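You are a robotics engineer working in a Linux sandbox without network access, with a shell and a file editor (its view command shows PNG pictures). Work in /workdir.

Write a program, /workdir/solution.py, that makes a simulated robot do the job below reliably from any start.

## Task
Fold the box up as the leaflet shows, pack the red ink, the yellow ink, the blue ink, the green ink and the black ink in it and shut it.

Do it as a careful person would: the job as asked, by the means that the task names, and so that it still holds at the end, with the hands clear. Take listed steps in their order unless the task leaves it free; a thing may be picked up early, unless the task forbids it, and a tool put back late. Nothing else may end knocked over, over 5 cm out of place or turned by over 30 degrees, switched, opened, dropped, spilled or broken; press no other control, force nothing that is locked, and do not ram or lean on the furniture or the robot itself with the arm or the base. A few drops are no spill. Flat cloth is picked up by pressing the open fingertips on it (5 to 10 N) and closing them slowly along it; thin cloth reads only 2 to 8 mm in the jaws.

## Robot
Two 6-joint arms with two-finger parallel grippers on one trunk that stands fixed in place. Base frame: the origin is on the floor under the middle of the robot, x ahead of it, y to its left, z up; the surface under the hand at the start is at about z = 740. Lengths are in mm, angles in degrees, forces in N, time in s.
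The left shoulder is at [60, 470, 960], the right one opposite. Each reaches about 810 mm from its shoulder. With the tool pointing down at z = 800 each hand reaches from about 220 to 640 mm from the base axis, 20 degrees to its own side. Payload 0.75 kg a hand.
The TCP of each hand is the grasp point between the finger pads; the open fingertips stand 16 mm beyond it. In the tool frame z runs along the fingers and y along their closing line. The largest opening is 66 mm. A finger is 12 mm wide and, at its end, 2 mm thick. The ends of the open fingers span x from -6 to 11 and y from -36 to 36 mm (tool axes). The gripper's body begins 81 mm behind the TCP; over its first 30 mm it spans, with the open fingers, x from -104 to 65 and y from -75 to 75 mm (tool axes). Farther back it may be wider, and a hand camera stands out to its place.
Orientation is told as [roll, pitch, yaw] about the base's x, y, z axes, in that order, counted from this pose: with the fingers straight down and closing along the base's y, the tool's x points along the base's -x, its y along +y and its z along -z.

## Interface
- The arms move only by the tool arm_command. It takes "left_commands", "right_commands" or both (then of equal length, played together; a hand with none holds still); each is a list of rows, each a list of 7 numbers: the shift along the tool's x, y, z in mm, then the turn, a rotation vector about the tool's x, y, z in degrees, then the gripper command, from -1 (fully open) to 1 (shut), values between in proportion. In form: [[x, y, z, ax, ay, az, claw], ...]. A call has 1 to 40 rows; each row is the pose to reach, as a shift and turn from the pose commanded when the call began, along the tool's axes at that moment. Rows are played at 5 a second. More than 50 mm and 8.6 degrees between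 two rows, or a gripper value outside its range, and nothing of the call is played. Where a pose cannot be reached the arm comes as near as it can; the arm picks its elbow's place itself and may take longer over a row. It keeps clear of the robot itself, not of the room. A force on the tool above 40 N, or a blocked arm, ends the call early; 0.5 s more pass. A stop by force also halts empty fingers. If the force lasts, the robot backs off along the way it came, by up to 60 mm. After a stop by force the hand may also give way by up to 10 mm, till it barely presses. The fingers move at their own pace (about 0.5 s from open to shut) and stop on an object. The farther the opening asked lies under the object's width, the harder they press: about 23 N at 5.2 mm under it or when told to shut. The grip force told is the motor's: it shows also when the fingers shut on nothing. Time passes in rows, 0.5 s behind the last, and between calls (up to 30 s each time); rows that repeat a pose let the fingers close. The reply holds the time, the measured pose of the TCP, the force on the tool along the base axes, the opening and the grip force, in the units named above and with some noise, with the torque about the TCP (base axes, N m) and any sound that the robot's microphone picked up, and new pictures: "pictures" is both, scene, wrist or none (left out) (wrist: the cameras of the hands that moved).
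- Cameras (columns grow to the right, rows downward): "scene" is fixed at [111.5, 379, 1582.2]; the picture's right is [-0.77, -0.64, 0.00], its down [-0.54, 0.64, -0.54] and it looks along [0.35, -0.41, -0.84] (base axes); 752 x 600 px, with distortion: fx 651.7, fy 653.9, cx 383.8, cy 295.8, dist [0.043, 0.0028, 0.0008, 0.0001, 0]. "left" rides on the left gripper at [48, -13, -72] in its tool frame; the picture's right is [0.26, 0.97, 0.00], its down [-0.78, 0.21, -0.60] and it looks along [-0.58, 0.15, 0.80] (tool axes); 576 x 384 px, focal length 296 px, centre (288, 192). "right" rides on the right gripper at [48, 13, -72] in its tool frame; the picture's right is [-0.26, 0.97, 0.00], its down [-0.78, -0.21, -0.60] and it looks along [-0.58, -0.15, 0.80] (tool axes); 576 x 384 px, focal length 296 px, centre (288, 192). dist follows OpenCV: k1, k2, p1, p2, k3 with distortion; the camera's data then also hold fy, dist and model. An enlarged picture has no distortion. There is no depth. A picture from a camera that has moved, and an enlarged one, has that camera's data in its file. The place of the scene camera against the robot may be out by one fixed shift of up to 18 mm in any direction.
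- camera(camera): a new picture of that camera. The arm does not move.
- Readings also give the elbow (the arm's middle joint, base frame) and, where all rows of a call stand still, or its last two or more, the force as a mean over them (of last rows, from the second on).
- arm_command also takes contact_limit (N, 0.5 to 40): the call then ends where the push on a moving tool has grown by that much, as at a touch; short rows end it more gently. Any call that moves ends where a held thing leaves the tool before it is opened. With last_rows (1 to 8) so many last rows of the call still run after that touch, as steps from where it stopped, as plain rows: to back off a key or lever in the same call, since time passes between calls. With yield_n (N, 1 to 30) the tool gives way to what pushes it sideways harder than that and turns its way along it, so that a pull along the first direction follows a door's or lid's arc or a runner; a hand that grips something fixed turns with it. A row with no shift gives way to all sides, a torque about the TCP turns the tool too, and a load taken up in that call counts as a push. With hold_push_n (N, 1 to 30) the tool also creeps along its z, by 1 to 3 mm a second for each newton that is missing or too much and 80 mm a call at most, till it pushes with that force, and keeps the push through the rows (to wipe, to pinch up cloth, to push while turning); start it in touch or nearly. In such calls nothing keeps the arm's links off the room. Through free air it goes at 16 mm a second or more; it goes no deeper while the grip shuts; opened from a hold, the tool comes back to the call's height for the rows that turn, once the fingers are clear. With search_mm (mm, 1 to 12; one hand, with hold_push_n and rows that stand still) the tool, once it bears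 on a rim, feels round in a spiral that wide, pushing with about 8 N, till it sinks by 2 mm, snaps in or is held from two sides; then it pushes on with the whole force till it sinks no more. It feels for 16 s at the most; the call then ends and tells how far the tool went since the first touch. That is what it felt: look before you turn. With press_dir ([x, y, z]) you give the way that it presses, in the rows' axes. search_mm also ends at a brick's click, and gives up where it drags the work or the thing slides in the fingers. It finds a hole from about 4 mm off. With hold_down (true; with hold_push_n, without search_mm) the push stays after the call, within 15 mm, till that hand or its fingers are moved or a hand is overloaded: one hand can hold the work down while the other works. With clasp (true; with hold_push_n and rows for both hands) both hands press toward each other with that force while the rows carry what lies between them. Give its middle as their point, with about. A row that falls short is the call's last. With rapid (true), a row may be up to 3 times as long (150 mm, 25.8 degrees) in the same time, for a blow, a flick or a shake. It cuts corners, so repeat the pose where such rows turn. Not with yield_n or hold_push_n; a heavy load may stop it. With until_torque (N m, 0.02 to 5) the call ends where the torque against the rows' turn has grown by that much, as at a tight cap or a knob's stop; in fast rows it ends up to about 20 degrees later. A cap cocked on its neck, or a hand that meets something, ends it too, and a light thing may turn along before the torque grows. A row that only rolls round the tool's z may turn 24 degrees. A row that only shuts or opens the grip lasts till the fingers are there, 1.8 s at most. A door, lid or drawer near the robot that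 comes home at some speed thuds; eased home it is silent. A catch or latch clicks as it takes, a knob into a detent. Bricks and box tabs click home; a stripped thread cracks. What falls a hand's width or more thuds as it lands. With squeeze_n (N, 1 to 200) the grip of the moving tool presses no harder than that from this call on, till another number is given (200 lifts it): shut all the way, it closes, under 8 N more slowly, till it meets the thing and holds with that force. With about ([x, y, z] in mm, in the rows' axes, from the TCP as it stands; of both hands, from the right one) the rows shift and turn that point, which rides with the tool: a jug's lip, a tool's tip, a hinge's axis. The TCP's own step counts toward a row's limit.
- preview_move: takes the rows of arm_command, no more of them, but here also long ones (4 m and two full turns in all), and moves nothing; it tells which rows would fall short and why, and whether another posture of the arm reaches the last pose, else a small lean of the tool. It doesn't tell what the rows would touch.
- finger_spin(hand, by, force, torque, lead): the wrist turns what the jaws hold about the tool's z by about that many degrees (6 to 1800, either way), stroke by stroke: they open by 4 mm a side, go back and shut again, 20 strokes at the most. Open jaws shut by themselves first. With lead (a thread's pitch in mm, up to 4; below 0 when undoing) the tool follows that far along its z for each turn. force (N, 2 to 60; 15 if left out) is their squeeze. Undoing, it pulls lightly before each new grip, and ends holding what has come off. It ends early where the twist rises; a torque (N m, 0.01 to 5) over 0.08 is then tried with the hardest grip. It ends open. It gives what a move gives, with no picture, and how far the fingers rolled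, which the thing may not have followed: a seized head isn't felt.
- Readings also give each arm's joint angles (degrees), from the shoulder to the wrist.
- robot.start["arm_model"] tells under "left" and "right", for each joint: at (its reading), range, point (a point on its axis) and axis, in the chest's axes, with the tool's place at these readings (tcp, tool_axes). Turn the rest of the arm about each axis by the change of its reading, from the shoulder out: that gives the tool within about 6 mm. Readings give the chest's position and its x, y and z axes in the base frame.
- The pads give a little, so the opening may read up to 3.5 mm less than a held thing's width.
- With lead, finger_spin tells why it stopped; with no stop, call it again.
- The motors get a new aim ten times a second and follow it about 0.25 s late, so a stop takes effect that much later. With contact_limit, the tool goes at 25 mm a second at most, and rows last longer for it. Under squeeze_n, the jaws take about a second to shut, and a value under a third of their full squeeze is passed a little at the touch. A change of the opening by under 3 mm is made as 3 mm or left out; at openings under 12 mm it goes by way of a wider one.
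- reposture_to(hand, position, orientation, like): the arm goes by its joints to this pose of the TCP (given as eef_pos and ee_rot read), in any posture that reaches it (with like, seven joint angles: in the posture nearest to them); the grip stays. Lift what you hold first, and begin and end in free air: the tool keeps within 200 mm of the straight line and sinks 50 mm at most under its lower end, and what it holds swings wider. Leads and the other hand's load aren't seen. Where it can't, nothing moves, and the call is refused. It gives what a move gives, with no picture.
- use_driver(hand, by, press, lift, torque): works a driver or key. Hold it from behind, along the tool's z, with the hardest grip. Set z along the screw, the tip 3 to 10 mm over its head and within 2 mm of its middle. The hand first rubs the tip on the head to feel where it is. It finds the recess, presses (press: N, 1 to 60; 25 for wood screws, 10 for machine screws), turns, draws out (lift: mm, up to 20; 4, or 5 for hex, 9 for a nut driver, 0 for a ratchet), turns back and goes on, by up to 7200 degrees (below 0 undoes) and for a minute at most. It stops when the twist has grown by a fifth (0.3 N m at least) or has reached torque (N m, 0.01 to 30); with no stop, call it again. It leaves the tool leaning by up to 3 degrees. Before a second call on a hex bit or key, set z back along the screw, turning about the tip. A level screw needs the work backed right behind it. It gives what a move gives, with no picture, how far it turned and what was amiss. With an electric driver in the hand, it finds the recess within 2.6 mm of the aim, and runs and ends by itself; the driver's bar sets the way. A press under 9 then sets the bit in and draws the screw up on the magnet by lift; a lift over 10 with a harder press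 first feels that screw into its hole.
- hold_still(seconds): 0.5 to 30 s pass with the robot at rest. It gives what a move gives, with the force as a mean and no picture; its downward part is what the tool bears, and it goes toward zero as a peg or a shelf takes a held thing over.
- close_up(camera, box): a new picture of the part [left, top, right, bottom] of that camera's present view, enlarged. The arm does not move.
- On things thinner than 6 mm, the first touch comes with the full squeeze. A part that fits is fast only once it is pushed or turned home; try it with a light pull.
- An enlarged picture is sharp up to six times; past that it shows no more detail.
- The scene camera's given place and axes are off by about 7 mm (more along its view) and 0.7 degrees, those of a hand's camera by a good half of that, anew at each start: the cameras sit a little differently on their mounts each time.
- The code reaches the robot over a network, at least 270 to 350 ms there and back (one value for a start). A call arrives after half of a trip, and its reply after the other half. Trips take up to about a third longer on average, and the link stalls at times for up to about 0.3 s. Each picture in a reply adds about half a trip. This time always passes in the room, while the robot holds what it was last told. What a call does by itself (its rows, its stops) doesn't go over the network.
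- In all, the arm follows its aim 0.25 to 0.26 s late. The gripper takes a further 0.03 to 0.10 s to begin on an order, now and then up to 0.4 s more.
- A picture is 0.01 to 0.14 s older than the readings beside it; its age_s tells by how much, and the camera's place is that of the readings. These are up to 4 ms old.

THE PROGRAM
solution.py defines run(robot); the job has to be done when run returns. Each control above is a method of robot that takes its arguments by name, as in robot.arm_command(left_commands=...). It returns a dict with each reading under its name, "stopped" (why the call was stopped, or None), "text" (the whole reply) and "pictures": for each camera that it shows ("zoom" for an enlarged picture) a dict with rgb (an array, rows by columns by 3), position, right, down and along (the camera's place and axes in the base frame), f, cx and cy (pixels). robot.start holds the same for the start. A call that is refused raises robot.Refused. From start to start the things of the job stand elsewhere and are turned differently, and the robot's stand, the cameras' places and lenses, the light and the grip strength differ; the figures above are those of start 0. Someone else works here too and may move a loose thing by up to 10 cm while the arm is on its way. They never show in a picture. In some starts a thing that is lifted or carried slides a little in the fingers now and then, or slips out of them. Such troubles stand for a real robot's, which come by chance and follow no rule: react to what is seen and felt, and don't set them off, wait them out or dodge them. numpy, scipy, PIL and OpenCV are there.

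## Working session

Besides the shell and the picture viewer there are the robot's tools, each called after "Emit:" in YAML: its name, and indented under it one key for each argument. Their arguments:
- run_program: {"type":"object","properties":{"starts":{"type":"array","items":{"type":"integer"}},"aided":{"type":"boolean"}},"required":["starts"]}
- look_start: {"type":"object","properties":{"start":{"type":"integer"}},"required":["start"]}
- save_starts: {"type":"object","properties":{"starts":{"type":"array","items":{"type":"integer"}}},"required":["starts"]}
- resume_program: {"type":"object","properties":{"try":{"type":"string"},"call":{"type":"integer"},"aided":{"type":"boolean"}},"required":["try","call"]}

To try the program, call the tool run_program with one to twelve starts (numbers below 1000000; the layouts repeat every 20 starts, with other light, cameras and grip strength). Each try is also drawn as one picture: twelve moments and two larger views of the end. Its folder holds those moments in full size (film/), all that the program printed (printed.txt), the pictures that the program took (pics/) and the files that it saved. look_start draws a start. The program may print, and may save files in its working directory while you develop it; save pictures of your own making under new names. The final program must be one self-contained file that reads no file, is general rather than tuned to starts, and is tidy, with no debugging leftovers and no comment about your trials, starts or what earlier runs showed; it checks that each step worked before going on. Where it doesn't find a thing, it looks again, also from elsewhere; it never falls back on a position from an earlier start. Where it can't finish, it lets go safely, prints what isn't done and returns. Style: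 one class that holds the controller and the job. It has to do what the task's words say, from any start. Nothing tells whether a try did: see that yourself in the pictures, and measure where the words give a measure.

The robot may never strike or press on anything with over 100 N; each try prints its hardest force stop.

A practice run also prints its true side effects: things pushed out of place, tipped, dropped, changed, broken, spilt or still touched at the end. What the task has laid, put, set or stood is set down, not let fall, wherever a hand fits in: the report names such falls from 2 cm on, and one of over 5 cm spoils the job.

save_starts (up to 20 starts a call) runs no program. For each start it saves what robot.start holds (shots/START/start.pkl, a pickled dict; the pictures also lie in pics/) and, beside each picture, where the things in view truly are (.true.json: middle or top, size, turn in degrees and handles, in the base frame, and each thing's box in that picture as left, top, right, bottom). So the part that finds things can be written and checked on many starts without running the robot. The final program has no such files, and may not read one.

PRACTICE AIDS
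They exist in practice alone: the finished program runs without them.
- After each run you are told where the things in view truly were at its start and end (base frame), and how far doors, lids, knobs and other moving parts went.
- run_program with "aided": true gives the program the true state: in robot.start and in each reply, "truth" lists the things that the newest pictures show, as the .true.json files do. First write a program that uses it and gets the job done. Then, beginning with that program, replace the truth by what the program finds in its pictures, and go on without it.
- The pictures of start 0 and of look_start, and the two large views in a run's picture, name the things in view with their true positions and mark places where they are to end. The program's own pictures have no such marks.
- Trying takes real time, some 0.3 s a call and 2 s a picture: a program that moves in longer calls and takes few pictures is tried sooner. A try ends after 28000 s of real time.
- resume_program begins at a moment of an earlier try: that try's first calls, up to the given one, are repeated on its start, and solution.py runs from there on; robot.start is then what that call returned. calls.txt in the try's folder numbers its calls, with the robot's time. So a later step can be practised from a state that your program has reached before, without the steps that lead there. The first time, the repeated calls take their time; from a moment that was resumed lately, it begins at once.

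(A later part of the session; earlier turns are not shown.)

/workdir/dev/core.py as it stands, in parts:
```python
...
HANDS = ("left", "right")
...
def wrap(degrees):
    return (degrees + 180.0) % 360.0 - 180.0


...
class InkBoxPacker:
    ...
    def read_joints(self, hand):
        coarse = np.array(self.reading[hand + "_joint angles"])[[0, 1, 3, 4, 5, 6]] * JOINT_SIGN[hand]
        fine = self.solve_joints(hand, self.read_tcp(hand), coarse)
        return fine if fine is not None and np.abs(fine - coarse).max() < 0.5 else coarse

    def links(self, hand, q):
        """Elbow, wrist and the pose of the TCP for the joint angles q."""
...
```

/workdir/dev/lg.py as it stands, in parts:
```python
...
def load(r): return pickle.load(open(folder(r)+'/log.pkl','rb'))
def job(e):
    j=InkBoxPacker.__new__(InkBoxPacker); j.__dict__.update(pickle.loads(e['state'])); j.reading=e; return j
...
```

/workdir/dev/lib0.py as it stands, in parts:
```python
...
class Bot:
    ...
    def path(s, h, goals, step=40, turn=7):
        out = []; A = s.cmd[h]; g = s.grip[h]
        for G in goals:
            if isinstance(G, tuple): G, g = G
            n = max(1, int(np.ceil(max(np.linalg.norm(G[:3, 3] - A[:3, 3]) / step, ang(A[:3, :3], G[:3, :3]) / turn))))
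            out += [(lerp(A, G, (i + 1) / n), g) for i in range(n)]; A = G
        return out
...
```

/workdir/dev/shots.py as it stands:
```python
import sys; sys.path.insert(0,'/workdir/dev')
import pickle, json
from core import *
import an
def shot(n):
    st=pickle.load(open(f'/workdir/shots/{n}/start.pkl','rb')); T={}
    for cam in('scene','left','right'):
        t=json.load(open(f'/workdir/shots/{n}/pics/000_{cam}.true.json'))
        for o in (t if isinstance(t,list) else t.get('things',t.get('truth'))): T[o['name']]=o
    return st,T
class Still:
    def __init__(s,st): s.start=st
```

```bash
cd /workdir; ./cmp 52 'roll the front' '.' 135 | grep -v "^[0-9]*: Try\|^$" | sed 's/  */ /g'
```

```text
1: 566 see q0.78 (341 -99 180) e(-0 1 0) | nfe=83 fw=43
1: 568 bent [ 48 -55 51] F [ 5 -13 13] iw=16 wt=59 nfe=111 fw=93 d(0 -1 -0) op41/0
1: 570 eased [ 48 -137 61] F [-5 8 -5] iw=5 wt=36 nfe=84 fw=52 d(0 -1 -0) op35/0
1: 571 rolled [ 49 -70 20] F [ 6 -8 6] iw=61 wt=94 nfe=90 fw=89 ns=90 fs=90 d(0 -2 -0) op41/2
1: 575 pinched [ 46 -67 10] F [ 1 -4 -4] iw=108 wt=72 ffe=90 d(1 6 -0) op8/19
1: 577 wiped 10 [ 48 -67 8] F [-3 12 19] iw=104 wt=76 d(1 5 -1) op9/19
1: ! 578 ['heard: click, click']
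1: 579 wiped 16 [ 48 -66 7] F [-5 16 23] iw=100 wt=81 d(1 4 -1) op9/19
1: 590 see q0.73 (339 -107 180) fw:84 e(-0 3 1) fw-5 | 
14: 538 see q0.78 (340 -99 180) e(-0 -0 -0) | fw=40
14: 540 bent [ 47 -58 50] F [ 11 -24 17] nfe=111 fw=93 wt=49 iw=28 d(0 0 0) op40/0
14: 542 eased [ 46 -139 62] F [-5 9 -5] nfe=83 fw=52 wt=29 iw=14 d(0 0 0) op34/0
14: 543 rolled [ 48 -72 21] F [ 6 -8 6] nfe=90 ns=90 fw=89 wt=97 iw=56 fs=90 d(0 0 0) op41/2
14: 547 pinched [ 46 -68 11] F [-4 5 -3] wt=70 iw=108 ffe=90 d(0 8 0) op10/20
14: ! 549 ['heard: click, click']
14: 549 wiped 10 [ 46 -69 7] F [-5 16 17] wt=80 iw=100 d(1 5 0) op9/18
14: 559 see q0.92 (338 -101 180) fw:90 e(-1 -2 -0) | 
15: 550 see q0.86 (340 -97 179) e(-1 -1 0) | fw=42
15: 552 bent [ 48 -58 52] F [ 7 -16 17] fs=79 fw=94 wt=55 iw=17 nfe=115 d(1 1 -0) op41/0
15: 554 eased [ 48 -139 63] F [-6 8 -4] fw=53 wt=33 iw=6 nfe=83 d(1 1 -0) op35/0
15: 555 rolled [ 48 -71 22] F [ 5 -7 8] fs=90 fw=89 wt=98 ns=90 iw=54 nfe=90 d(1 1 -0) op40/1
15: 559 pinched [ 48 -69 10] F [ 2 -4 -2] ffe=90 wt=71 iw=109 d(-1 4 1) op9/17
15: 561 wiped 10 [ 49 -70 5] F [-3 12 17] wt=79 iw=102 d(-1 2 -0) op9/16
15: ! 562 ['heard: click, click']
15: 563 wiped 16 [ 49 -70 5] F [ 3 -1 22] d(-1 2 -0) op9/16
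15: 573 see q0.88 (341 -98 179) fw:92 e(0 -3 0) | iw=99
2: 567 see q0.83 (339 -99 180) e(-0 -0 1) | nfe=83 fw=39
2: 569 bent [ 49 -58 50] F [ 9 -20 13] nfe=110 fw=93 wt=54 iw=21 d(0 0 -1) op40/0
2: 571 eased [ 48 -138 62] F [-6 8 -4] nfe=84 fw=52 wt=32 iw=11 d(0 0 -1) op34/0
2: 572 rolled [ 49 -70 21] F [ 6 -9 7] ns=90 nfe=90 fw=88 wt=98 iw=54 fs=90 d(0 -1 -1) op40/1
2: 576 pinched [ 49 -67 11] F [ 1 -3 -2] wt=71 iw=104 ffe=90 d(-2 5 -1) op12/18
2: 578 wiped 10 [ 48 -70 8] F [-4 17 17] wt=74 iw=106 d(-2 5 0) op8/24
2: 580 wiped 16 [ 48 -69 8] F [-3 14 22] wt=77 iw=103 d(-2 4 0) op8/24
2: ! 582 ['heard: click, click']
2: 582 wiped 22 [ 49 -69 8] F [-5 17 30] wt=81 iw=99 d(-1 4 -1) op8/24
2: 592 see q0.93 (338 -99 180) fw:92 e(1 -3 -0) | 
4: 816 see q0.94 (339 -99 181) e(2 0 1) | fw=44
4: 818 bent [ 52 -55 52] F [ 7 -18 16] ns=75 nfe=130 fw=98 wt=52 iw=13 fs=75 d(-2 -0 -1) op41/0
4: 820 eased [ 53 -137 61] F [-5 9 -5] nfe=84 fw=56 wt=30 iw=2 d(-2 -0 -1) op35/0
4: 821 rolled [ 51 -58 48] F [ 9 -13 23] ns=86 nfe=112 fw=92 wt=63 iw=29 fs=86 d(-2 -1 -1) op40/2
4: ! 823 ['stopped in row 6 (left hand): the force on the tool passed its limit at 40 N (the readings are from after the ']
4: 827 pinched [ 50 -69 32] F [ 0 -4 0] nfe=90 iw=117 ffe=90 d(-6 7 -0) op8/19
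4: 829 wiped 10 [ 50 -69 30] F [ 5 -9 27] d(-6 7 -0) op8/19
4: 831 wiped 16 [ 49 -69 27] F [ 4 -6 29] d(-6 7 -0) op8/18
4: 833 wiped 22 [ 49 -69 23] F [ 0 2 28] d(-6 7 -0) op8/18
4: 837 pinched [ 52 -68 31] F [ 2 -4 1] wt=58 iw=121 d(-6 7 -0) op9/19
4: 839 wiped 10 [ 52 -69 29] F [ 4 -2 25] wt=61 d(-6 7 -0) op8/18
4: 841 wiped 16 [ 51 -68 27] F [ 3 2 28] iw=118 d(-6 7 -0) op8/18
4: 843 wiped 22 [ 51 -69 25] F [ 4 -3 27] d(-6 7 -0) op8/19
4: 847 pinched [ 54 -68 32] F [ 1 -2 0] wt=57 iw=121 d(-6 7 -0) op9/19
4: 849 wiped 10 [ 53 -69 28] F [ 2 3 26] wt=61 d(-6 8 -0) op8/19
4: 851 wiped 16 [ 53 -69 26] F [ 2 4 27] iw=118 d(-6 8 -0) op8/18
4: 853 wiped 22 [ 53 -70 25] F [ 2 0 28] d(-6 8 -0) op8/18
4: 864 VISION q0.80 (344 -105 181) fw:84 wt:27 iw:26 e(1 1 1) fw+28 wt-10 iw-45 | ns=80 nfe=84 fw=56 wt=36 iw=71 fs=82
4: 871 VISION q0.81 (345 -106 181) e(1 1 1) fw+27 iw-42 | ffe=84
4: 880 VISION q0.81 (345 -106 180) e(1 1 0) wt+30 iw-37 ffe-23 | 
4: 882 rolled [ 48 -58 53] F [ 8 -13 19] ns=90 nfe=88 wt=47 iw=75 fs=90 d(-1 -1 -0) op40/0
4: 886 pinched [ 48 -75 50] F [ 2 -6 7] d(-9 25 1) op3/1
4: ! 887 ['stopped in row 2 (left hand): the force on the tool passed its limit at 44 N (the readings are from after the ']
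4: 891 pinched [ 49 -79 50] F [ 2 -6 4] fw=47 iw=78 d(-8 23 -0) op3/0
4: ! 892 ['stopped in row 2 (left hand): the force on the tool passed its limit at 44 N (the readings are from after the ']
4: 896 pinched [ 48 -83 49] F [ 6 -13 2] fw=42 wt=44 d(-7 29 -0) op3/0
4: ! 897 ['stopped in row 2 (left hand): the force on the tool passed its limit at 47 N (the readings are from after the ']
4: 901 pinched [ 49 -93 45] F [ 1 -3 3] ns=88 nfe=83 fw=32 iw=82 fs=88 d(-7 36 -0) op3/0
4: 903 wiped 10 [ 48 -106 8] F [-2 3 9] ns=78 fw=1 wt=56 iw=127 fs=82 d(-7 34 1) op2/0
4: 905 wiped 16 [ 48 -106 7] F [-1 3 18] d(-7 34 1) op3/0
4: 907 wiped 22 [ 48 -106 7] F [-4 8 26] wt=47 iw=135 d(-7 34 1) op3/1
4: 919 VISION q0.90 (356 -160 184) fw:13 wt:80 iw:38 e(2 -4 0) wt+43 iw-41 ffe-23 | fw=15 wt=37 iw=79
6: 475 see q0.90 (341 -100 179) e(-0 -0 0) | fw=44
6: 477 bent [ 48 -58 51] F [ 9 -20 15] iw=13 wt=57 nfe=122 ns=78 fw=95 fs=78 d(0 0 -0) op41/0
6: 479 eased [ 48 -139 62] F [-6 7 -5] iw=2 wt=32 nfe=82 fw=54 d(0 0 -0) op35/0
6: 480 rolled [ 49 -71 23] F [ 5 -9 7] iw=51 wt=98 nfe=90 ns=90 fw=88 fs=90 d(0 0 -0) op41/2
6: 484 pinched [ 49 -69 11] F [ 2 -7 -5] iw=109 wt=71 ffe=90 d(-2 6 -0) op8/20
6: 486 wiped 10 [ 48 -70 7] F [-4 16 18] iw=104 wt=77 d(-1 4 -0) op8/20
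6: ! 488 ['heard: click, click']
6: 488 wiped 16 [ 48 -70 7] F [ 0 3 22] iw=100 wt=80 d(-1 4 -0) op8/20
6: 498 see q0.94 (341 -103 179) fw:90 e(1 -1 1) | 
7: 733 see q0.79 (343 -103 180) e(1 0 0) wt-10 | fw=39
7: 735 bent [ 50 -57 51] F [ 8 -21 17] fw=96 nfe=119 wt=55 iw=16 fs=77 d(-1 -0 -0) op41/0
7: 737 eased [ 50 -138 63] F [-5 8 -4] fw=54 nfe=83 wt=32 iw=6 d(-1 -0 -0) op34/0
7: 738 rolled [ 50 -71 24] F [ 4 -6 7] fw=88 nfe=90 wt=97 ns=90 iw=54 fs=90 d(-1 -1 -0) op41/2
7: 742 pinched [ 48 -67 13] F [ 2 -6 -3] wt=72 iw=108 ffe=90 d(-1 5 -0) op8/14
7: ! 743 ['heard: click, click']
7: 744 wiped 10 [ 47 -69 8] F [-6 16 16] wt=80 iw=100 d(-0 3 -0) op8/14
7: 754 see q0.92 (341 -103 180) fw:92 e(2 -2 1) | 
8: 577 see q0.74 (340 -98 180) e(-0 0 0) wt-11 | fw=39
8: 579 bent [ 49 -56 51] F [ 9 -21 17] fw=94 nfe=109 wt=48 iw=27 d(0 -1 -0) op40/0
8: 581 eased [ 48 -137 62] F [-5 9 -4] fw=52 nfe=83 wt=28 iw=14 d(0 -1 -0) op34/0
8: 582 rolled [ 48 -71 19] F [ 6 -10 6] fw=88 nfe=90 wt=89 ns=89 iw=66 fs=89 d(0 -1 -0) op40/1
8: 586 pinched [ 46 -69 12] F [ 1 -3 -4] wt=72 iw=109 ffe=90 d(0 8 1) op9/10
8: ! 587 ['heard: click, click']
8: 588 wiped 10 [ 47 -69 3] F [-4 13 13] wt=81 iw=100 d(2 2 -0) op9/10
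8: 598 see q0.79 (337 -99 180) fw:92 e(1 -1 0) | 
9: 740 see q0.88 (342 -101 180) e(1 0 1) | fw=40
9: 742 bent [ 51 -58 47] F [ 6 -13 11] nfe=104 fw=91 wt=33 iw=57 d(-1 -0 -1) op41/0
9: 744 eased [ 50 -139 61] F [-7 9 -5] nfe=84 fw=52 wt=17 iw=31 d(-1 -0 -1) op35/0
9: 745 rolled [ 50 -65 32] F [ 6 -7 14] nfe=90 fw=88 wt=35 iw=97 fs=84 d(-1 -0 -1) op41/2
9: 749 pinched [ 49 -60 4] F [-1 1 -7] wt=28 iw=124 ffe=90 d(-2 -5 0) op27/24
9: 751 wiped 10 [ 49 -61 2] F [-5 18 15] d(-1 -8 0) op27/28
9: 753 wiped 16 [ 49 -61 2] F [-3 9 20] d(-1 -8 0) op26/29
9: 755 wiped 22 [ 49 -60 2] F [ 0 6 26] d(-1 -9 0) op26/27
9: 759 pinched [ 49 -60 8] F [-3 4 -6] wt=25 iw=128 d(1 -10 0) op26/27
9: 761 wiped 10 [ 49 -60 2] F [-1 8 20] d(-1 -11 0) op26/26
9: 763 wiped 16 [ 49 -61 2] F [ 2 -1 22] d(-1 -11 0) op26/26
9: 765 wiped 22 [ 49 -61 2] F [ 3 -2 26] d(-1 -11 0) op26/26
9: 769 pinched [ 50 -60 12] F [ 5 -10 -5] iw=131 d(-2 -10 0) op26/25
9: 771 wiped 10 [ 49 -61 2] F [-4 10 18] wt=22 d(-3 -11 0) op25/25
9: 773 wiped 16 [ 49 -61 2] F [-3 10 22] ns=89 d(-3 -11 0) op25/25
9: 775 wiped 22 [ 49 -61 2] F [-4 13 30] d(-3 -11 0) op25/25
9: 779 pinched [ 49 -61 9] F [ 0 0 -7] d(0 -10 0) op25/25
9: 781 wiped 10 [ 50 -61 2] F [ 1 1 22] d(-1 -11 0) op25/24
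9: 783 wiped 16 [ 49 -61 2] F [-2 9 26] d(-1 -11 0) op25/24
9: 785 wiped 22 [ 49 -61 2] F [ 3 0 28] d(-1 -11 0) op25/24
9: ! 790 ['stopped in row 5 (left hand): the held thing left the tool; the commanded pose is now the measured one']
```

```bash
cd /workdir/dev; cat > tr.py <<'E'
import sys
from lg import *
K={'box front wall':'fw','box wall top':'wt','box inner wall':'iw','box right side':'ns','box left side':'fs','box right front ear':'nfe','box left front ear':'ffe','box right back ear':'nbe','box left back ear':'fbe','box back wall':'bw'}
def tr(r,a,b):
    last=None
    for e in load(r)[0]:
        if a<=e['n']<=b and e.get('truth'):
            T={t['name']:t for t in e['truth']}
            s=' '.join(f"{v}={T[k]['now']:.0f}" for k,v in K.items() if k in T)
            if s!=last: print(r,e['n'],e['call'][:4],s)
            last=s
if __name__=='__main__':
    for r,a,b in eval(sys.argv[1]): tr(r,a,b)
E
python tr.py "[('52_9',690,746),('52_8',576,580),('52_14',537,541),('52_4',676,688),('52_4',795,822),('52_1',565,569),('52_6',474,478)]"; cd ..; ./pr 52_9 | sed -n '/raise the front/,/roll the front/p' | grep -v see; cat x*.txt 2>/dev/null | head
```

```text
52_9 690 came fw=0 iw=0 ns=88 fs=81 nfe=84 ffe=85 nbe=82 fbe=84 bw=-0
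52_9 693 arm_ fw=0 ns=88 fs=81 nfe=84 ffe=85 nbe=82 fbe=84 bw=0
52_9 695 arm_ fw=0 iw=0 ns=88 fs=81 nfe=84 ffe=85 nbe=82 fbe=84 bw=0
52_9 696 arm_ fw=0 wt=-0 iw=0 ns=88 fs=81 ffe=85 nbe=82 fbe=84 bw=0
52_9 700 arm_ fw=0 wt=-0 iw=0 ns=88 fs=81 nfe=84 nbe=82 fbe=84 bw=0
52_9 701 arm_ fw=0 wt=-0 iw=0 fs=81 nfe=84 ffe=85 nbe=82 fbe=84 bw=0
52_9 702 arm_ fw=0 wt=-0 iw=-0 ns=88 fs=81 nfe=84 nbe=82 fbe=84 bw=0
52_9 704 arm_ fw=0 wt=-0 iw=-0 ns=88 fs=81 ffe=85 nbe=82 fbe=84 bw=0
52_9 705 arm_ fw=0 wt=-0 iw=-0 fs=81 nfe=84 ffe=85 nbe=82 fbe=84 bw=0
52_9 706 arm_ fw=-0 wt=7 ns=88 fs=81 nfe=84 ffe=85 nbe=82 fbe=84 bw=0
52_9 708 arm_ fw=-0 iw=3 ns=88 fs=81 nfe=84 ffe=85 nbe=82 fbe=84 bw=0
52_9 710 hold fw=-0 iw=3 ns=88 fs=81 nfe=84 ffe=85 nbe=81 fbe=84 bw=0
52_9 715 arm_ fw=-0 wt=7 iw=3 ns=88 fs=81 ffe=85 nbe=81 fbe=84 bw=0
52_9 719 arm_ fw=-0 wt=7 iw=3 ns=88 fs=81 nfe=84 nbe=81 fbe=84 bw=0
52_9 720 arm_ fw=-0 wt=8 iw=3 fs=81 nfe=84 ffe=85 nbe=81 fbe=84 bw=0
52_9 721 arm_ fw=21 wt=21 iw=12 ns=88 fs=81 nfe=84 nbe=81 fbe=84 bw=0
52_9 723 arm_ fw=6 wt=10 iw=5 ns=88 fs=81 ffe=85 nbe=81 fbe=84 bw=0
52_9 724 arm_ fw=6 wt=10 iw=5 fs=81 nfe=84 ffe=85 nbe=81 fbe=84 bw=0
52_9 725 arm_ fw=78 wt=19 iw=10 ns=86 fs=80 ffe=87 nbe=81 fbe=84 bw=0
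52_9 726 hold fw=80 wt=18 iw=10 ns=86 fs=80 ffe=87 nbe=81 fbe=84 bw=0
52_9 727 arm_ fw=45 wt=11 iw=6 ns=86 fs=80 ffe=85 nbe=81 fbe=84 bw=0
52_9 732 arm_ fw=45 wt=10 iw=6 ns=86 fs=80 ffe=85 nbe=81 fbe=84 bw=0
52_9 733 arm_ fw=40 iw=5 ns=86 fs=80 nfe=84 ffe=84 nbe=81 fbe=83 bw=0
52_9 737 arm_ fw=40 wt=10 iw=5 ns=86 fs=80 nfe=84 nbe=81 fbe=83 bw=0
52_9 741 arm_ fw=45 wt=11 iw=6 ns=86 fs=80 nfe=84 nbe=81 fbe=83 bw=0
52_9 742 arm_ fw=91 wt=33 iw=57 ns=85 fs=80 nfe=104 nbe=81 fbe=83 bw=0
52_9 743 hold fw=91 wt=37 iw=57 ns=85 fs=81 nfe=102 nbe=81 fbe=83 bw=0
52_9 744 arm_ fw=52 wt=17 iw=31 ns=84 fs=81 nfe=84 nbe=81 fbe=83 bw=0
52_9 745 arm_ fw=88 wt=35 iw=97 ns=84 fs=84 nfe=90 nbe=81 fbe=83 bw=0
52_9 746 arm_ fw=89 wt=36 iw=108 ns=85 nfe=90 nbe=81 fbe=83 bw=0
52_8 576 clos fw=39 wt=11 iw=5 ns=80 fs=80 ffe=84 nbe=85 fbe=84 bw=0
52_8 578 arm_ fw=44 wt=11 iw=6 ns=80 fs=80 nfe=82 nbe=85 fbe=84 bw=0
52_8 579 arm_ fw=94 wt=48 iw=27 ns=80 fs=80 nfe=109 nbe=85 fbe=84 bw=0
52_8 580 hold fw=93 wt=54 iw=30 ns=82 fs=82 nfe=111 nbe=85 fbe=84 bw=0
52_14 537 came fw=40 wt=8 iw=4 ns=82 fs=81 ffe=84 nbe=84 fbe=83 bw=0
52_14 539 arm_ fw=45 wt=8 iw=4 ns=82 fs=81 nfe=82 nbe=84 fbe=83 bw=0
52_14 540 arm_ fw=93 wt=49 iw=28 ns=81 fs=80 nfe=111 nbe=84 fbe=83 bw=0
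52_14 541 hold fw=93 wt=55 iw=30 ns=83 fs=83 nfe=112 nbe=84 fbe=83 bw=0
52_4 676 came fw=0 wt=-0 iw=0 ns=78 fs=81 nfe=83 ffe=83 nbe=82 fbe=84 bw=-0
52_4 677 came fw=0 iw=0 ns=78 fs=81 nfe=83 ffe=83 nbe=82 fbe=84 bw=-0
52_4 680 arm_ fw=0 ns=78 fs=81 nfe=83 ffe=83 nbe=82 fbe=84 bw=0
52_4 682 arm_ fw=0 iw=0 ns=78 fs=81 nfe=83 ffe=83 nbe=82 fbe=84 bw=0
52_4 683 arm_ fw=0 wt=-0 iw=0 ns=78 fs=81 ffe=83 nbe=82 fbe=84 bw=0
52_4 688 arm_ fw=1 wt=-0 iw=0 fs=81 nfe=83 ffe=83 nbe=82 fbe=84 bw=0
52_4 795 arm_ fw=0 wt=-0 iw=0 ns=78 fs=81 ffe=83 nbe=82 fbe=84 bw=0
52_4 796 arm_ fw=0 wt=-0 iw=0 fs=81 nfe=83 ffe=83 nbe=82 fbe=84 bw=0
52_4 797 arm_ fw=24 wt=14 iw=12 fs=81 nfe=83 ffe=83 nbe=82 fbe=84 bw=0
52_4 798 hold fw=25 wt=13 iw=12 fs=81 nfe=83 ffe=83 nbe=82 fbe=84 bw=0
52_4 799 arm_ fw=8 wt=0 iw=0 ns=78 fs=81 ffe=83 nbe=82 fbe=84 bw=0
52_4 800 arm_ fw=8 wt=0 iw=0 fs=81 nfe=83 ffe=83 nbe=82 fbe=84 bw=0
52_4 801 arm_ fw=85 wt=6 iw=5 ns=77 fs=80 ffe=88 nbe=82 fbe=84 bw=0
52_4 802 hold fw=86 wt=6 iw=5 ns=77 fs=80 ffe=89 nbe=82 fbe=84 bw=0
52_4 803 arm_ fw=48 wt=1 iw=1 ns=77 fs=80 ffe=84 nbe=82 fbe=84 bw=0
52_4 809 arm_ fw=44 iw=1 ns=77 fs=80 nfe=84 ffe=84 nbe=82 fbe=84 bw=0
52_4 813 arm_ fw=44 wt=1 iw=1 ns=77 fs=80 ffe=84 nbe=82 fbe=84 bw=0
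52_4 817 arm_ fw=51 wt=1 iw=1 ns=77 fs=80 nfe=84 nbe=82 fbe=84 bw=0
52_4 818 arm_ fw=98 wt=52 iw=13 ns=75 fs=75 nfe=130 nbe=82 fbe=84 bw=0
52_4 819 hold fw=98 wt=55 iw=13 ns=75 fs=76 nfe=129 nbe=82 fbe=84 bw=0
52_4 820 arm_ fw=56 wt=30 iw=2 ns=75 fs=75 nfe=84 nbe=82 fbe=84 bw=0
52_4 821 arm_ fw=92 wt=63 iw=29 ns=86 fs=86 nfe=112 nbe=82 fbe=84 bw=0
52_4 822 arm_ fw=91 wt=66 iw=30 ns=88 nfe=113 nbe=82 fbe=84 bw=0
52_1 565 came fw=43 wt=3 iw=2 ns=80 fs=81 ffe=85 nbe=84 fbe=84 bw=0
52_1 567 arm_ fw=48 wt=3 iw=2 ns=80 fs=81 nfe=83 nbe=84 fbe=84 bw=0
52_1 568 arm_ fw=93 wt=59 iw=16 ns=81 fs=81 nfe=111 nbe=84 fbe=84 bw=0
52_1 569 hold fw=92 wt=66 iw=16 ns=84 fs=84 nfe=112 nbe=84 fbe=84 bw=0
52_6 474 came fw=44 wt=1 iw=1 ns=80 fs=80 ffe=83 nbe=84 fbe=84 bw=0
52_6 476 arm_ fw=50 wt=1 iw=1 ns=80 fs=80 nfe=82 nbe=84 fbe=84 bw=0
52_6 477 arm_ fw=95 wt=57 iw=13 ns=78 fs=78 nfe=122 nbe=84 fbe=84 bw=0
52_6 478 hold fw=95 wt=60 iw=13 ns=79 fs=79 nfe=123 nbe=84 fbe=84 bw=0
== 655 t1207 raise the front wall
   700 down [109   3   0] F [10  6  7]  d(-1 -1 -0) 
   701 in [101   2   1] F [29 10  2]  d(-1 -1 -0) 
   702 pried [75 12 56] F [15  9  1]  d(-2 0 -0) 
   704 popped [109   1   2] F [-3 -2  2]  d(-2 -1 -0) 
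   705 under [101   2   0] F [26 13  8]  d(-2 -1 -0) 
   706 top [ 3  9 87] F [16  9  1] wt=7 d(-3 1 -1) 
== 712 t1313 raise the front wall
   719 down [113   4   0] F [ 9  5 11]  d(-2 0 -0) 
   720 in [99  4  1] F [20  8  2]  d(-2 0 -0) 
   721 pried [78 10 55] F [17 10  1] fw=21 wt=21 iw=12 d(-2 0 -0) 
   723 popped [109   0   1] F [-3 -2  3] fw=6 wt=10 iw=5 d(-2 0 -0) 
   724 under [94  4  3] F [6 4 3]  d(-2 0 -0) 
   725 top [ 2  4 85] F [18  9  1] fw=78 wt=19 iw=10 d(-2 -1 -0) 
== 731 t1354 roll the front wall in till it clicks
```

```bash
cd /workdir; for i in 1 7 15; do ./pr 52_$i 170 | sed -n '/pack the red/,$p' | sed 's/  */ /g'; done; python dev/lg.py 52_1 660 700 | cut -c1-75; python - <<'E'
import sys; sys.path.insert(0,'/workdir/dev')
from lg import *
# sudden moves of things in all runs
for p in sorted(glob.glob('/workdir/runs/047*')+glob.glob('/workdir/runs/052*')):
    r=f"{int(p.split('/')[-1][:3])}_{p.split('start')[-1]}"; last={}
    for e in load(r)[0]:
        for t in e.get('truth') or []:
            if t['name']=='box' or t['name'].endswith(' ink'):
                c=np.array(t['centre'][:2]); 
                if t['name'] in last and np.linalg.norm(c-last[t['name']][0])>25:
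                    j=job(e) if 'state' in e else None
                    near=min(np.linalg.norm(np.array(e[h+'_eef_pos'][:2])-c) for h in HANDS) if 'left_eef_pos' in e else -1
                    held=(j and any(j.holding.values())) if t['name']=='box' else 0<near<35
                    if not held: print(r,last[t['name']][1],e['n'],e['tag'],'|',t['name'],last[t['name']][0],c-last[t['name']][0],'yaw %.0f'%wrap(t.get('yaw',0)-last[t['name']][2]),'near %.0f'%near)
                last[t['name']]=c,e['n'],t.get('yaw',0)
E
```

```text
== 661 t1333 pack the red ink
 671 see q0.84 (369 -82 180) e(0 3 0) | bw=27
 671 carry red left -0.7 [643.2 132.2 747. ] [ 326.5 -110.7 750. ] [ 0.4 -0.3 -0.9]
 675 inks red[643 133]e6
 677 took [-275 -212 6] F [11 -5 3] d(-0 -3 -0) op41/33
 688 inks red[380 -98]e2
 688 packed red [53.9 12.4 0. ]
== 688 t1383 pack the red ink
 692 VISION q0.67 (297 -161 204) e(-3 6 -1) bw+9 lid-20 | bw=22 tilt 12
 692 carry red right 5.9 [380.4 -98.3 750. ] [ 269.2 -203.4 750. ] [ 0. 0. -1.]
 698 inks yellow[302 223]e5 blue[572 139]e6 green[319 148]e3 black[481 134]e5
 699 inks yellow[301 222]e5 blue[569 137]e4 green[318 147]e3 black[479 131]e3
 705 inks red[ 381 -100]e1 yellow[301 222]e5 blue[569 137]e4 green[318 147]e3 black[479 131]e3
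 705 carry red right 5.9 [ 381.4 -100.2 747. ] [ 269.2 -203.4 750. ] [ 0. 0. -1.]
 710 inks yellow[302 225]e6 blue[573 142]e8 green[319 150]e4 black[482 136]e7
 711 inks yellow[301 222]e5 blue[569 137]e4 green[318 147]e3 black[479 131]e3
 717 inks red[ 381 -100]e1 yellow[301 222]e5 blue[569 137]e4 green[318 147]e3 black[479 131]e3
 717 carry red right 5.9 [ 381.4 -100.2 747. ] [ 269.2 -203.4 750. ] [ 0. 0. -1.]
 722 inks yellow[302 224]e5 blue[572 140]e7 green[319 149]e4 black[481 135]e6
 723 inks yellow[301 221]e5 blue[569 137]e4 green[318 147]e3 black[479 131]e3
 729 inks red[ 382 -100]e2 yellow[301 222]e5 blue[569 137]e4 green[318 147]e3 black[479 131]e3
Trying to pack the red ink: the red ink is not where it was seen
== 729 t1469 find the box again
END t1469 729
== 824 t1538 pack the red ink
 834 see q0.90 (366 -75 180) e(3 -2 0) | bw=29
 834 carry red left 8.2 [511.1 48.7 747.1] [ 324.2 -103.8 750.1] [ 0.2 -0.2 -0.9]
 838 inks red[513 47]e1
 840 took [-144 -127 5] F [ 2 -1 5] d(-3 2 -0) op40/33
 851 inks red[ 323 -100]e3
 851 packed red [-1.5 3.6 0. ]
== 851 t1583 pack the yellow ink
 855 see q0.87 (330 -199 196) e(0 -1 0) | 
Trying to pack the yellow ink: no hand reaches both the yellow ink and its place
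== 855 t1585 find the box again
END t1585 855
== 643 t1309 pack the red ink
 653 see q0.90 (365 -78 181) e(1 -2 1) | bw=30
 653 carry red left 8.2 [378.4 50. 747.1] [ 323.5 -106.9 750.1] [ 0.2 -0.3 -0.9]
 657 inks red[381 48]e2 yellow[434 101]e3
 659 took [ -15 -129 5] F [ 2 -3 3] d(-1 2 -1) op0/26
Trying to pack the red ink: the red ink was missed
== 659 t1339 find the box again
END t1339 659
662 arm_ | [ 50 -70  9] aim[ 51 -69 10] F[-0 -1 9] op8/33 | [ 40 349 259] a
663 arm_ | [ 50 -70  9] aim[ 51 -69 10] F[-1 -2 10] op8/34 | [ 40 349 259] 
664 arm_ | [ 50 -70  9] aim[ 51 -69 10] F[-7 11 -4] op8/33 | [ 40 350 259] 
665 arm_ | [ 51 -69  9] aim[ 51 -69 10] F[-7 13 -4] op26/0 | [ 41 350 259] 
666 arm_ | [ 53 -71 17] aim[ 51 -69 20] F[-1 -0 -6] op26/0 | [ 41 350 259] 
667 arm_ | [ 52 -70 117] aim[ 51 -69 120] F[ 0 0 -6] op26/0 | [ 41 350 259]
668 arm_ | [ -0 -70 128] aim[ 0 -70 130] F[-9 12 -2] op66/0 | [ 41 350 259]
669 hold | [ -0 -70 128] aim[ 0 -70 130] F[-9 12 -2] op66/0 | [ 41 350 259]
672 arm_ | [-242 -231  94] aim[-243 -232  95] F[10 -7 2] op66/0 | [ 40 348 
673 arm_ | [-244 -231  76] aim[-243 -232  75] F[-1 1 3] op66/0 | [ 40 348 2
674 hold | [-243 -232  74] aim[-243 -232  75] F[ 5 -2 2] op66/0 | [ 40 348 
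676 arm_ | [-275 -215  5] aim[-276 -214  7] F[13 -9 4] op66/0 | [ 40 348 26
677 arm_ | [-277 -214  6] aim[-276 -214  7] F[11 -6 3] op41/33 | [ 40 348 2
678 arm_ | [-274 -216  37] aim[-276 -214  43] F[-8 4 -6] op41/33 | [ 40 348
679 arm_ | [-12  3 76] aim[42 28 71] F[-12 -17  4] op40/32 | [ 40 348 260] 
680 arm_ | [-18  5 42] aim[42 28 28] F[-22 -5  9] op40/33 | [ 40 348 260] a
681 arm_ | [-20 12 42] aim[42 28 10] F[-14 -17 18] op40/33 | [ 40 348 260] 
682 arm_ | [-22 12 41] aim[42 28 10] F[-15 -17 17] op48/0 | [ 40 348 261] a
683 arm_ | [-15  1 77] aim[42 28 75] F[-18 -7 -5] op48/0 | [ 40 348 261] ai
684 arm_ | [-12  2 99] aim[42 28 95] F[-18 -7 -4] op48/0 | [ 40 348 261] ai
685 arm_ | [ -5 -31 107] aim[58 -6 95] F[-28  1  2] op63/0 | [ 40 348 261] 
686 arm_ | [ -8 -33 86] aim[58 -6 75] F[-25 -9  8] op63/0 | [ 40 348 261] a
687 hold | [ -8 -34 84] aim[58 -6 75] F[-24 -8  7] op63/0 | [ 40 348 261] a
689 hold | [ -8 -35 83] aim[58 -6 75] F[-22 -9  6] op63/0 | [ 40 348 261] a
693 arm_ | [-46 -73 186] aim[-47 -71 190] F[-0 1 -5] op66/0 | [ 77 260 261]
694 arm_ | [-270 -526 261] aim[-268 -527 260] F[-7 5 1] op66/0 | [ 77 260 2
695 arm_ | [-269 -528 261] aim[-268 -527 260] F[-5 4 0] op66/0 | [-101 -23 
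696 arm_ | [-269 -528 261] aim[-268 -527 260] F[-6 3 0] op66/0 | [-102 -24 
697 hold | [-269 -528 261] aim[-268 -527 260] F[-6 3 0] op66/0 | [-101 -24 
700 arm_ | [-268 -528 261] aim[-268 -527 260] F[-4 3 -0] op66/0 | [-102 -25
47_19 672 673 pack the red ink | red ink [504. 146.] [90. -8.] yaw 0 near 113
47_5 74 75 put the blue ink aside | blue ink [423.  27.] [64. -2.] yaw 2 near 61
52_1 678 679 pack the red ink | box [365. -83.] [-84. -98.] yaw 15 near 127
52_1 692 693 pack the red ink | box [ 287. -160.] [ 13. -33.] yaw -11 near 114
52_15 657 658 pack the red ink | red ink [376.  52.] [-13.  61.] yaw 1 near 58
52_7 841 842 pack the red ink | box [365. -78.] [ -42. -110.] yaw 17 near 86
52_8 54 55 put the blue ink aside | blue ink [508.  15.] [-37.  69.] yaw 2 near 46
52_9 799 800 find the box again | box [335. -60.] [22. 43.] yaw -5 near 155
```

```bash
cd /workdir; python - <<'E'
import sys; sys.path.insert(0,'/workdir/dev')
from lg import *
L=load('52_1')[0]
for e in L:
    if 677<=e['n']<=693 and e['call']=='arm_command':
        j=job(e); q=j.read_joints('left'); el,w,_=j.links('left',q); print(e['n'],'q',q,'goal',j.goal['left'],'elbow',el,'wrist',w,'F',np.array(e['left_force']),e['left_torque'],'cmd',j.command['left'][:3,3],np.array(e['left_eef_pos']))
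E
python dev/lg.py p 52_1 "[(670,671),(688,692)]" 3 520
```

```text
677 q [-31.  61.  52.   0.  35.  -1.] goal [-31.  61.  52.   0.  35.  -1.] elbow [ 310.  320. 1052.] wrist [546. 178. 934.] F [-11.   6.   3.] [0.01, -0.06, -0.01] cmd [642. 122. 775.] [638. 123. 765.]
678 q [-31.  58.  53.   1.  38.  -1.] goal [-31.  57.  52.   0.  38.  -1.] elbow [ 304.  323. 1070.] wrist [546. 178. 966.] F [ 8. -4. -6.] [-0.06, -0.21, -0.01] cmd [644. 120. 838.] [635. 125. 796.]
679 q [-61.  46.  67.   2.  33.  -2.] goal [-66.  47.  68.   0.  34.  -1.] elbow [ 184.  244. 1124.] wrist [ 316.    3. 1003.] F [12. 17.  4.] [0.21, 0.07, 0.09] cmd [ 317. -120.  838.] [371. -90. 835.]
680 q [-61.  50.  68.   2.  28.  -2.] goal [-66.  51.  68.   0.  29.  -1.] elbow [ 190.  235. 1107.] wrist [318.   3. 967.] F [22.  5.  9.] [0.21, 0.08, 0.01] cmd [ 316. -117.  791.] [376. -92. 801.]
681 q [-61.  51.  67.   2.  26.  -2.] goal [-66.  53.  68.   0.  27.  -1.] elbow [ 190.  234. 1104.] wrist [318.   2. 963.] F [14. 17. 18.] [0.1, 0.37, -0.07] cmd [ 317. -120.  777.] [377. -98. 801.]
682 q [-61.  51.  67.   2.  26.  -3.] goal [-66.  53.  68.   0.  27.  -1.] elbow [ 191.  234. 1103.] wrist [320.   3. 962.] F [14. 17. 17.] [0.07, 0.24, 0.04] cmd [ 317. -120.  777.] [379. -98. 800.]
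683 q [-61.  46.  67.   2.  34.  -1.] goal [-66.  46.  67.   0.  34.  -1.] elbow [ 185.  244. 1124.] wrist [ 318.    4. 1005.] F [18.  7. -5.] [-0.26, -0.24, 0.14] cmd [ 318. -122.  870.] [373. -88. 836.]
684 q [-61.  44.  67.   2.  36.  -1.] goal [-66.  45.  67.   0.  37.  -1.] elbow [ 181.  249. 1133.] wrist [ 316.    3. 1026.] F [18.  7. -4.] [-0.22, -0.14, 0.14] cmd [ 318. -121.  890.] [371. -89. 858.]
685 q [-60.  37.  79.   2.  30.  -2.] goal [-66.  37.  80.   0.  30.  -1.] elbow [ 172.  273. 1165.] wrist [ 305.   38. 1032.] F [28. -0.  2.] [0.27, -0.06, 0.09] cmd [302. -86. 883.] [363. -56. 866.]
686 q [-60.  39.  80.   2.  28.  -2.] goal [-66.  39.  81.   0.  28.  -1.] elbow [ 177.  267. 1156.] wrist [ 308.   39. 1012.] F [25.  9.  8.] [0.27, 0.05, 0.12] cmd [301. -83. 838.] [366. -54. 845.]
693 q [-67.  30.  74.   1.  44.  -1.] goal [-66.  30.  73.   0.  44.  -1.] elbow [ 141.  284. 1189.] wrist [ 257.   17. 1115.] F [ 1. -1. -5.] [-0.2, -0.09, -0.02] cmd [301. -82. 980.] [300. -79. 945.]
```

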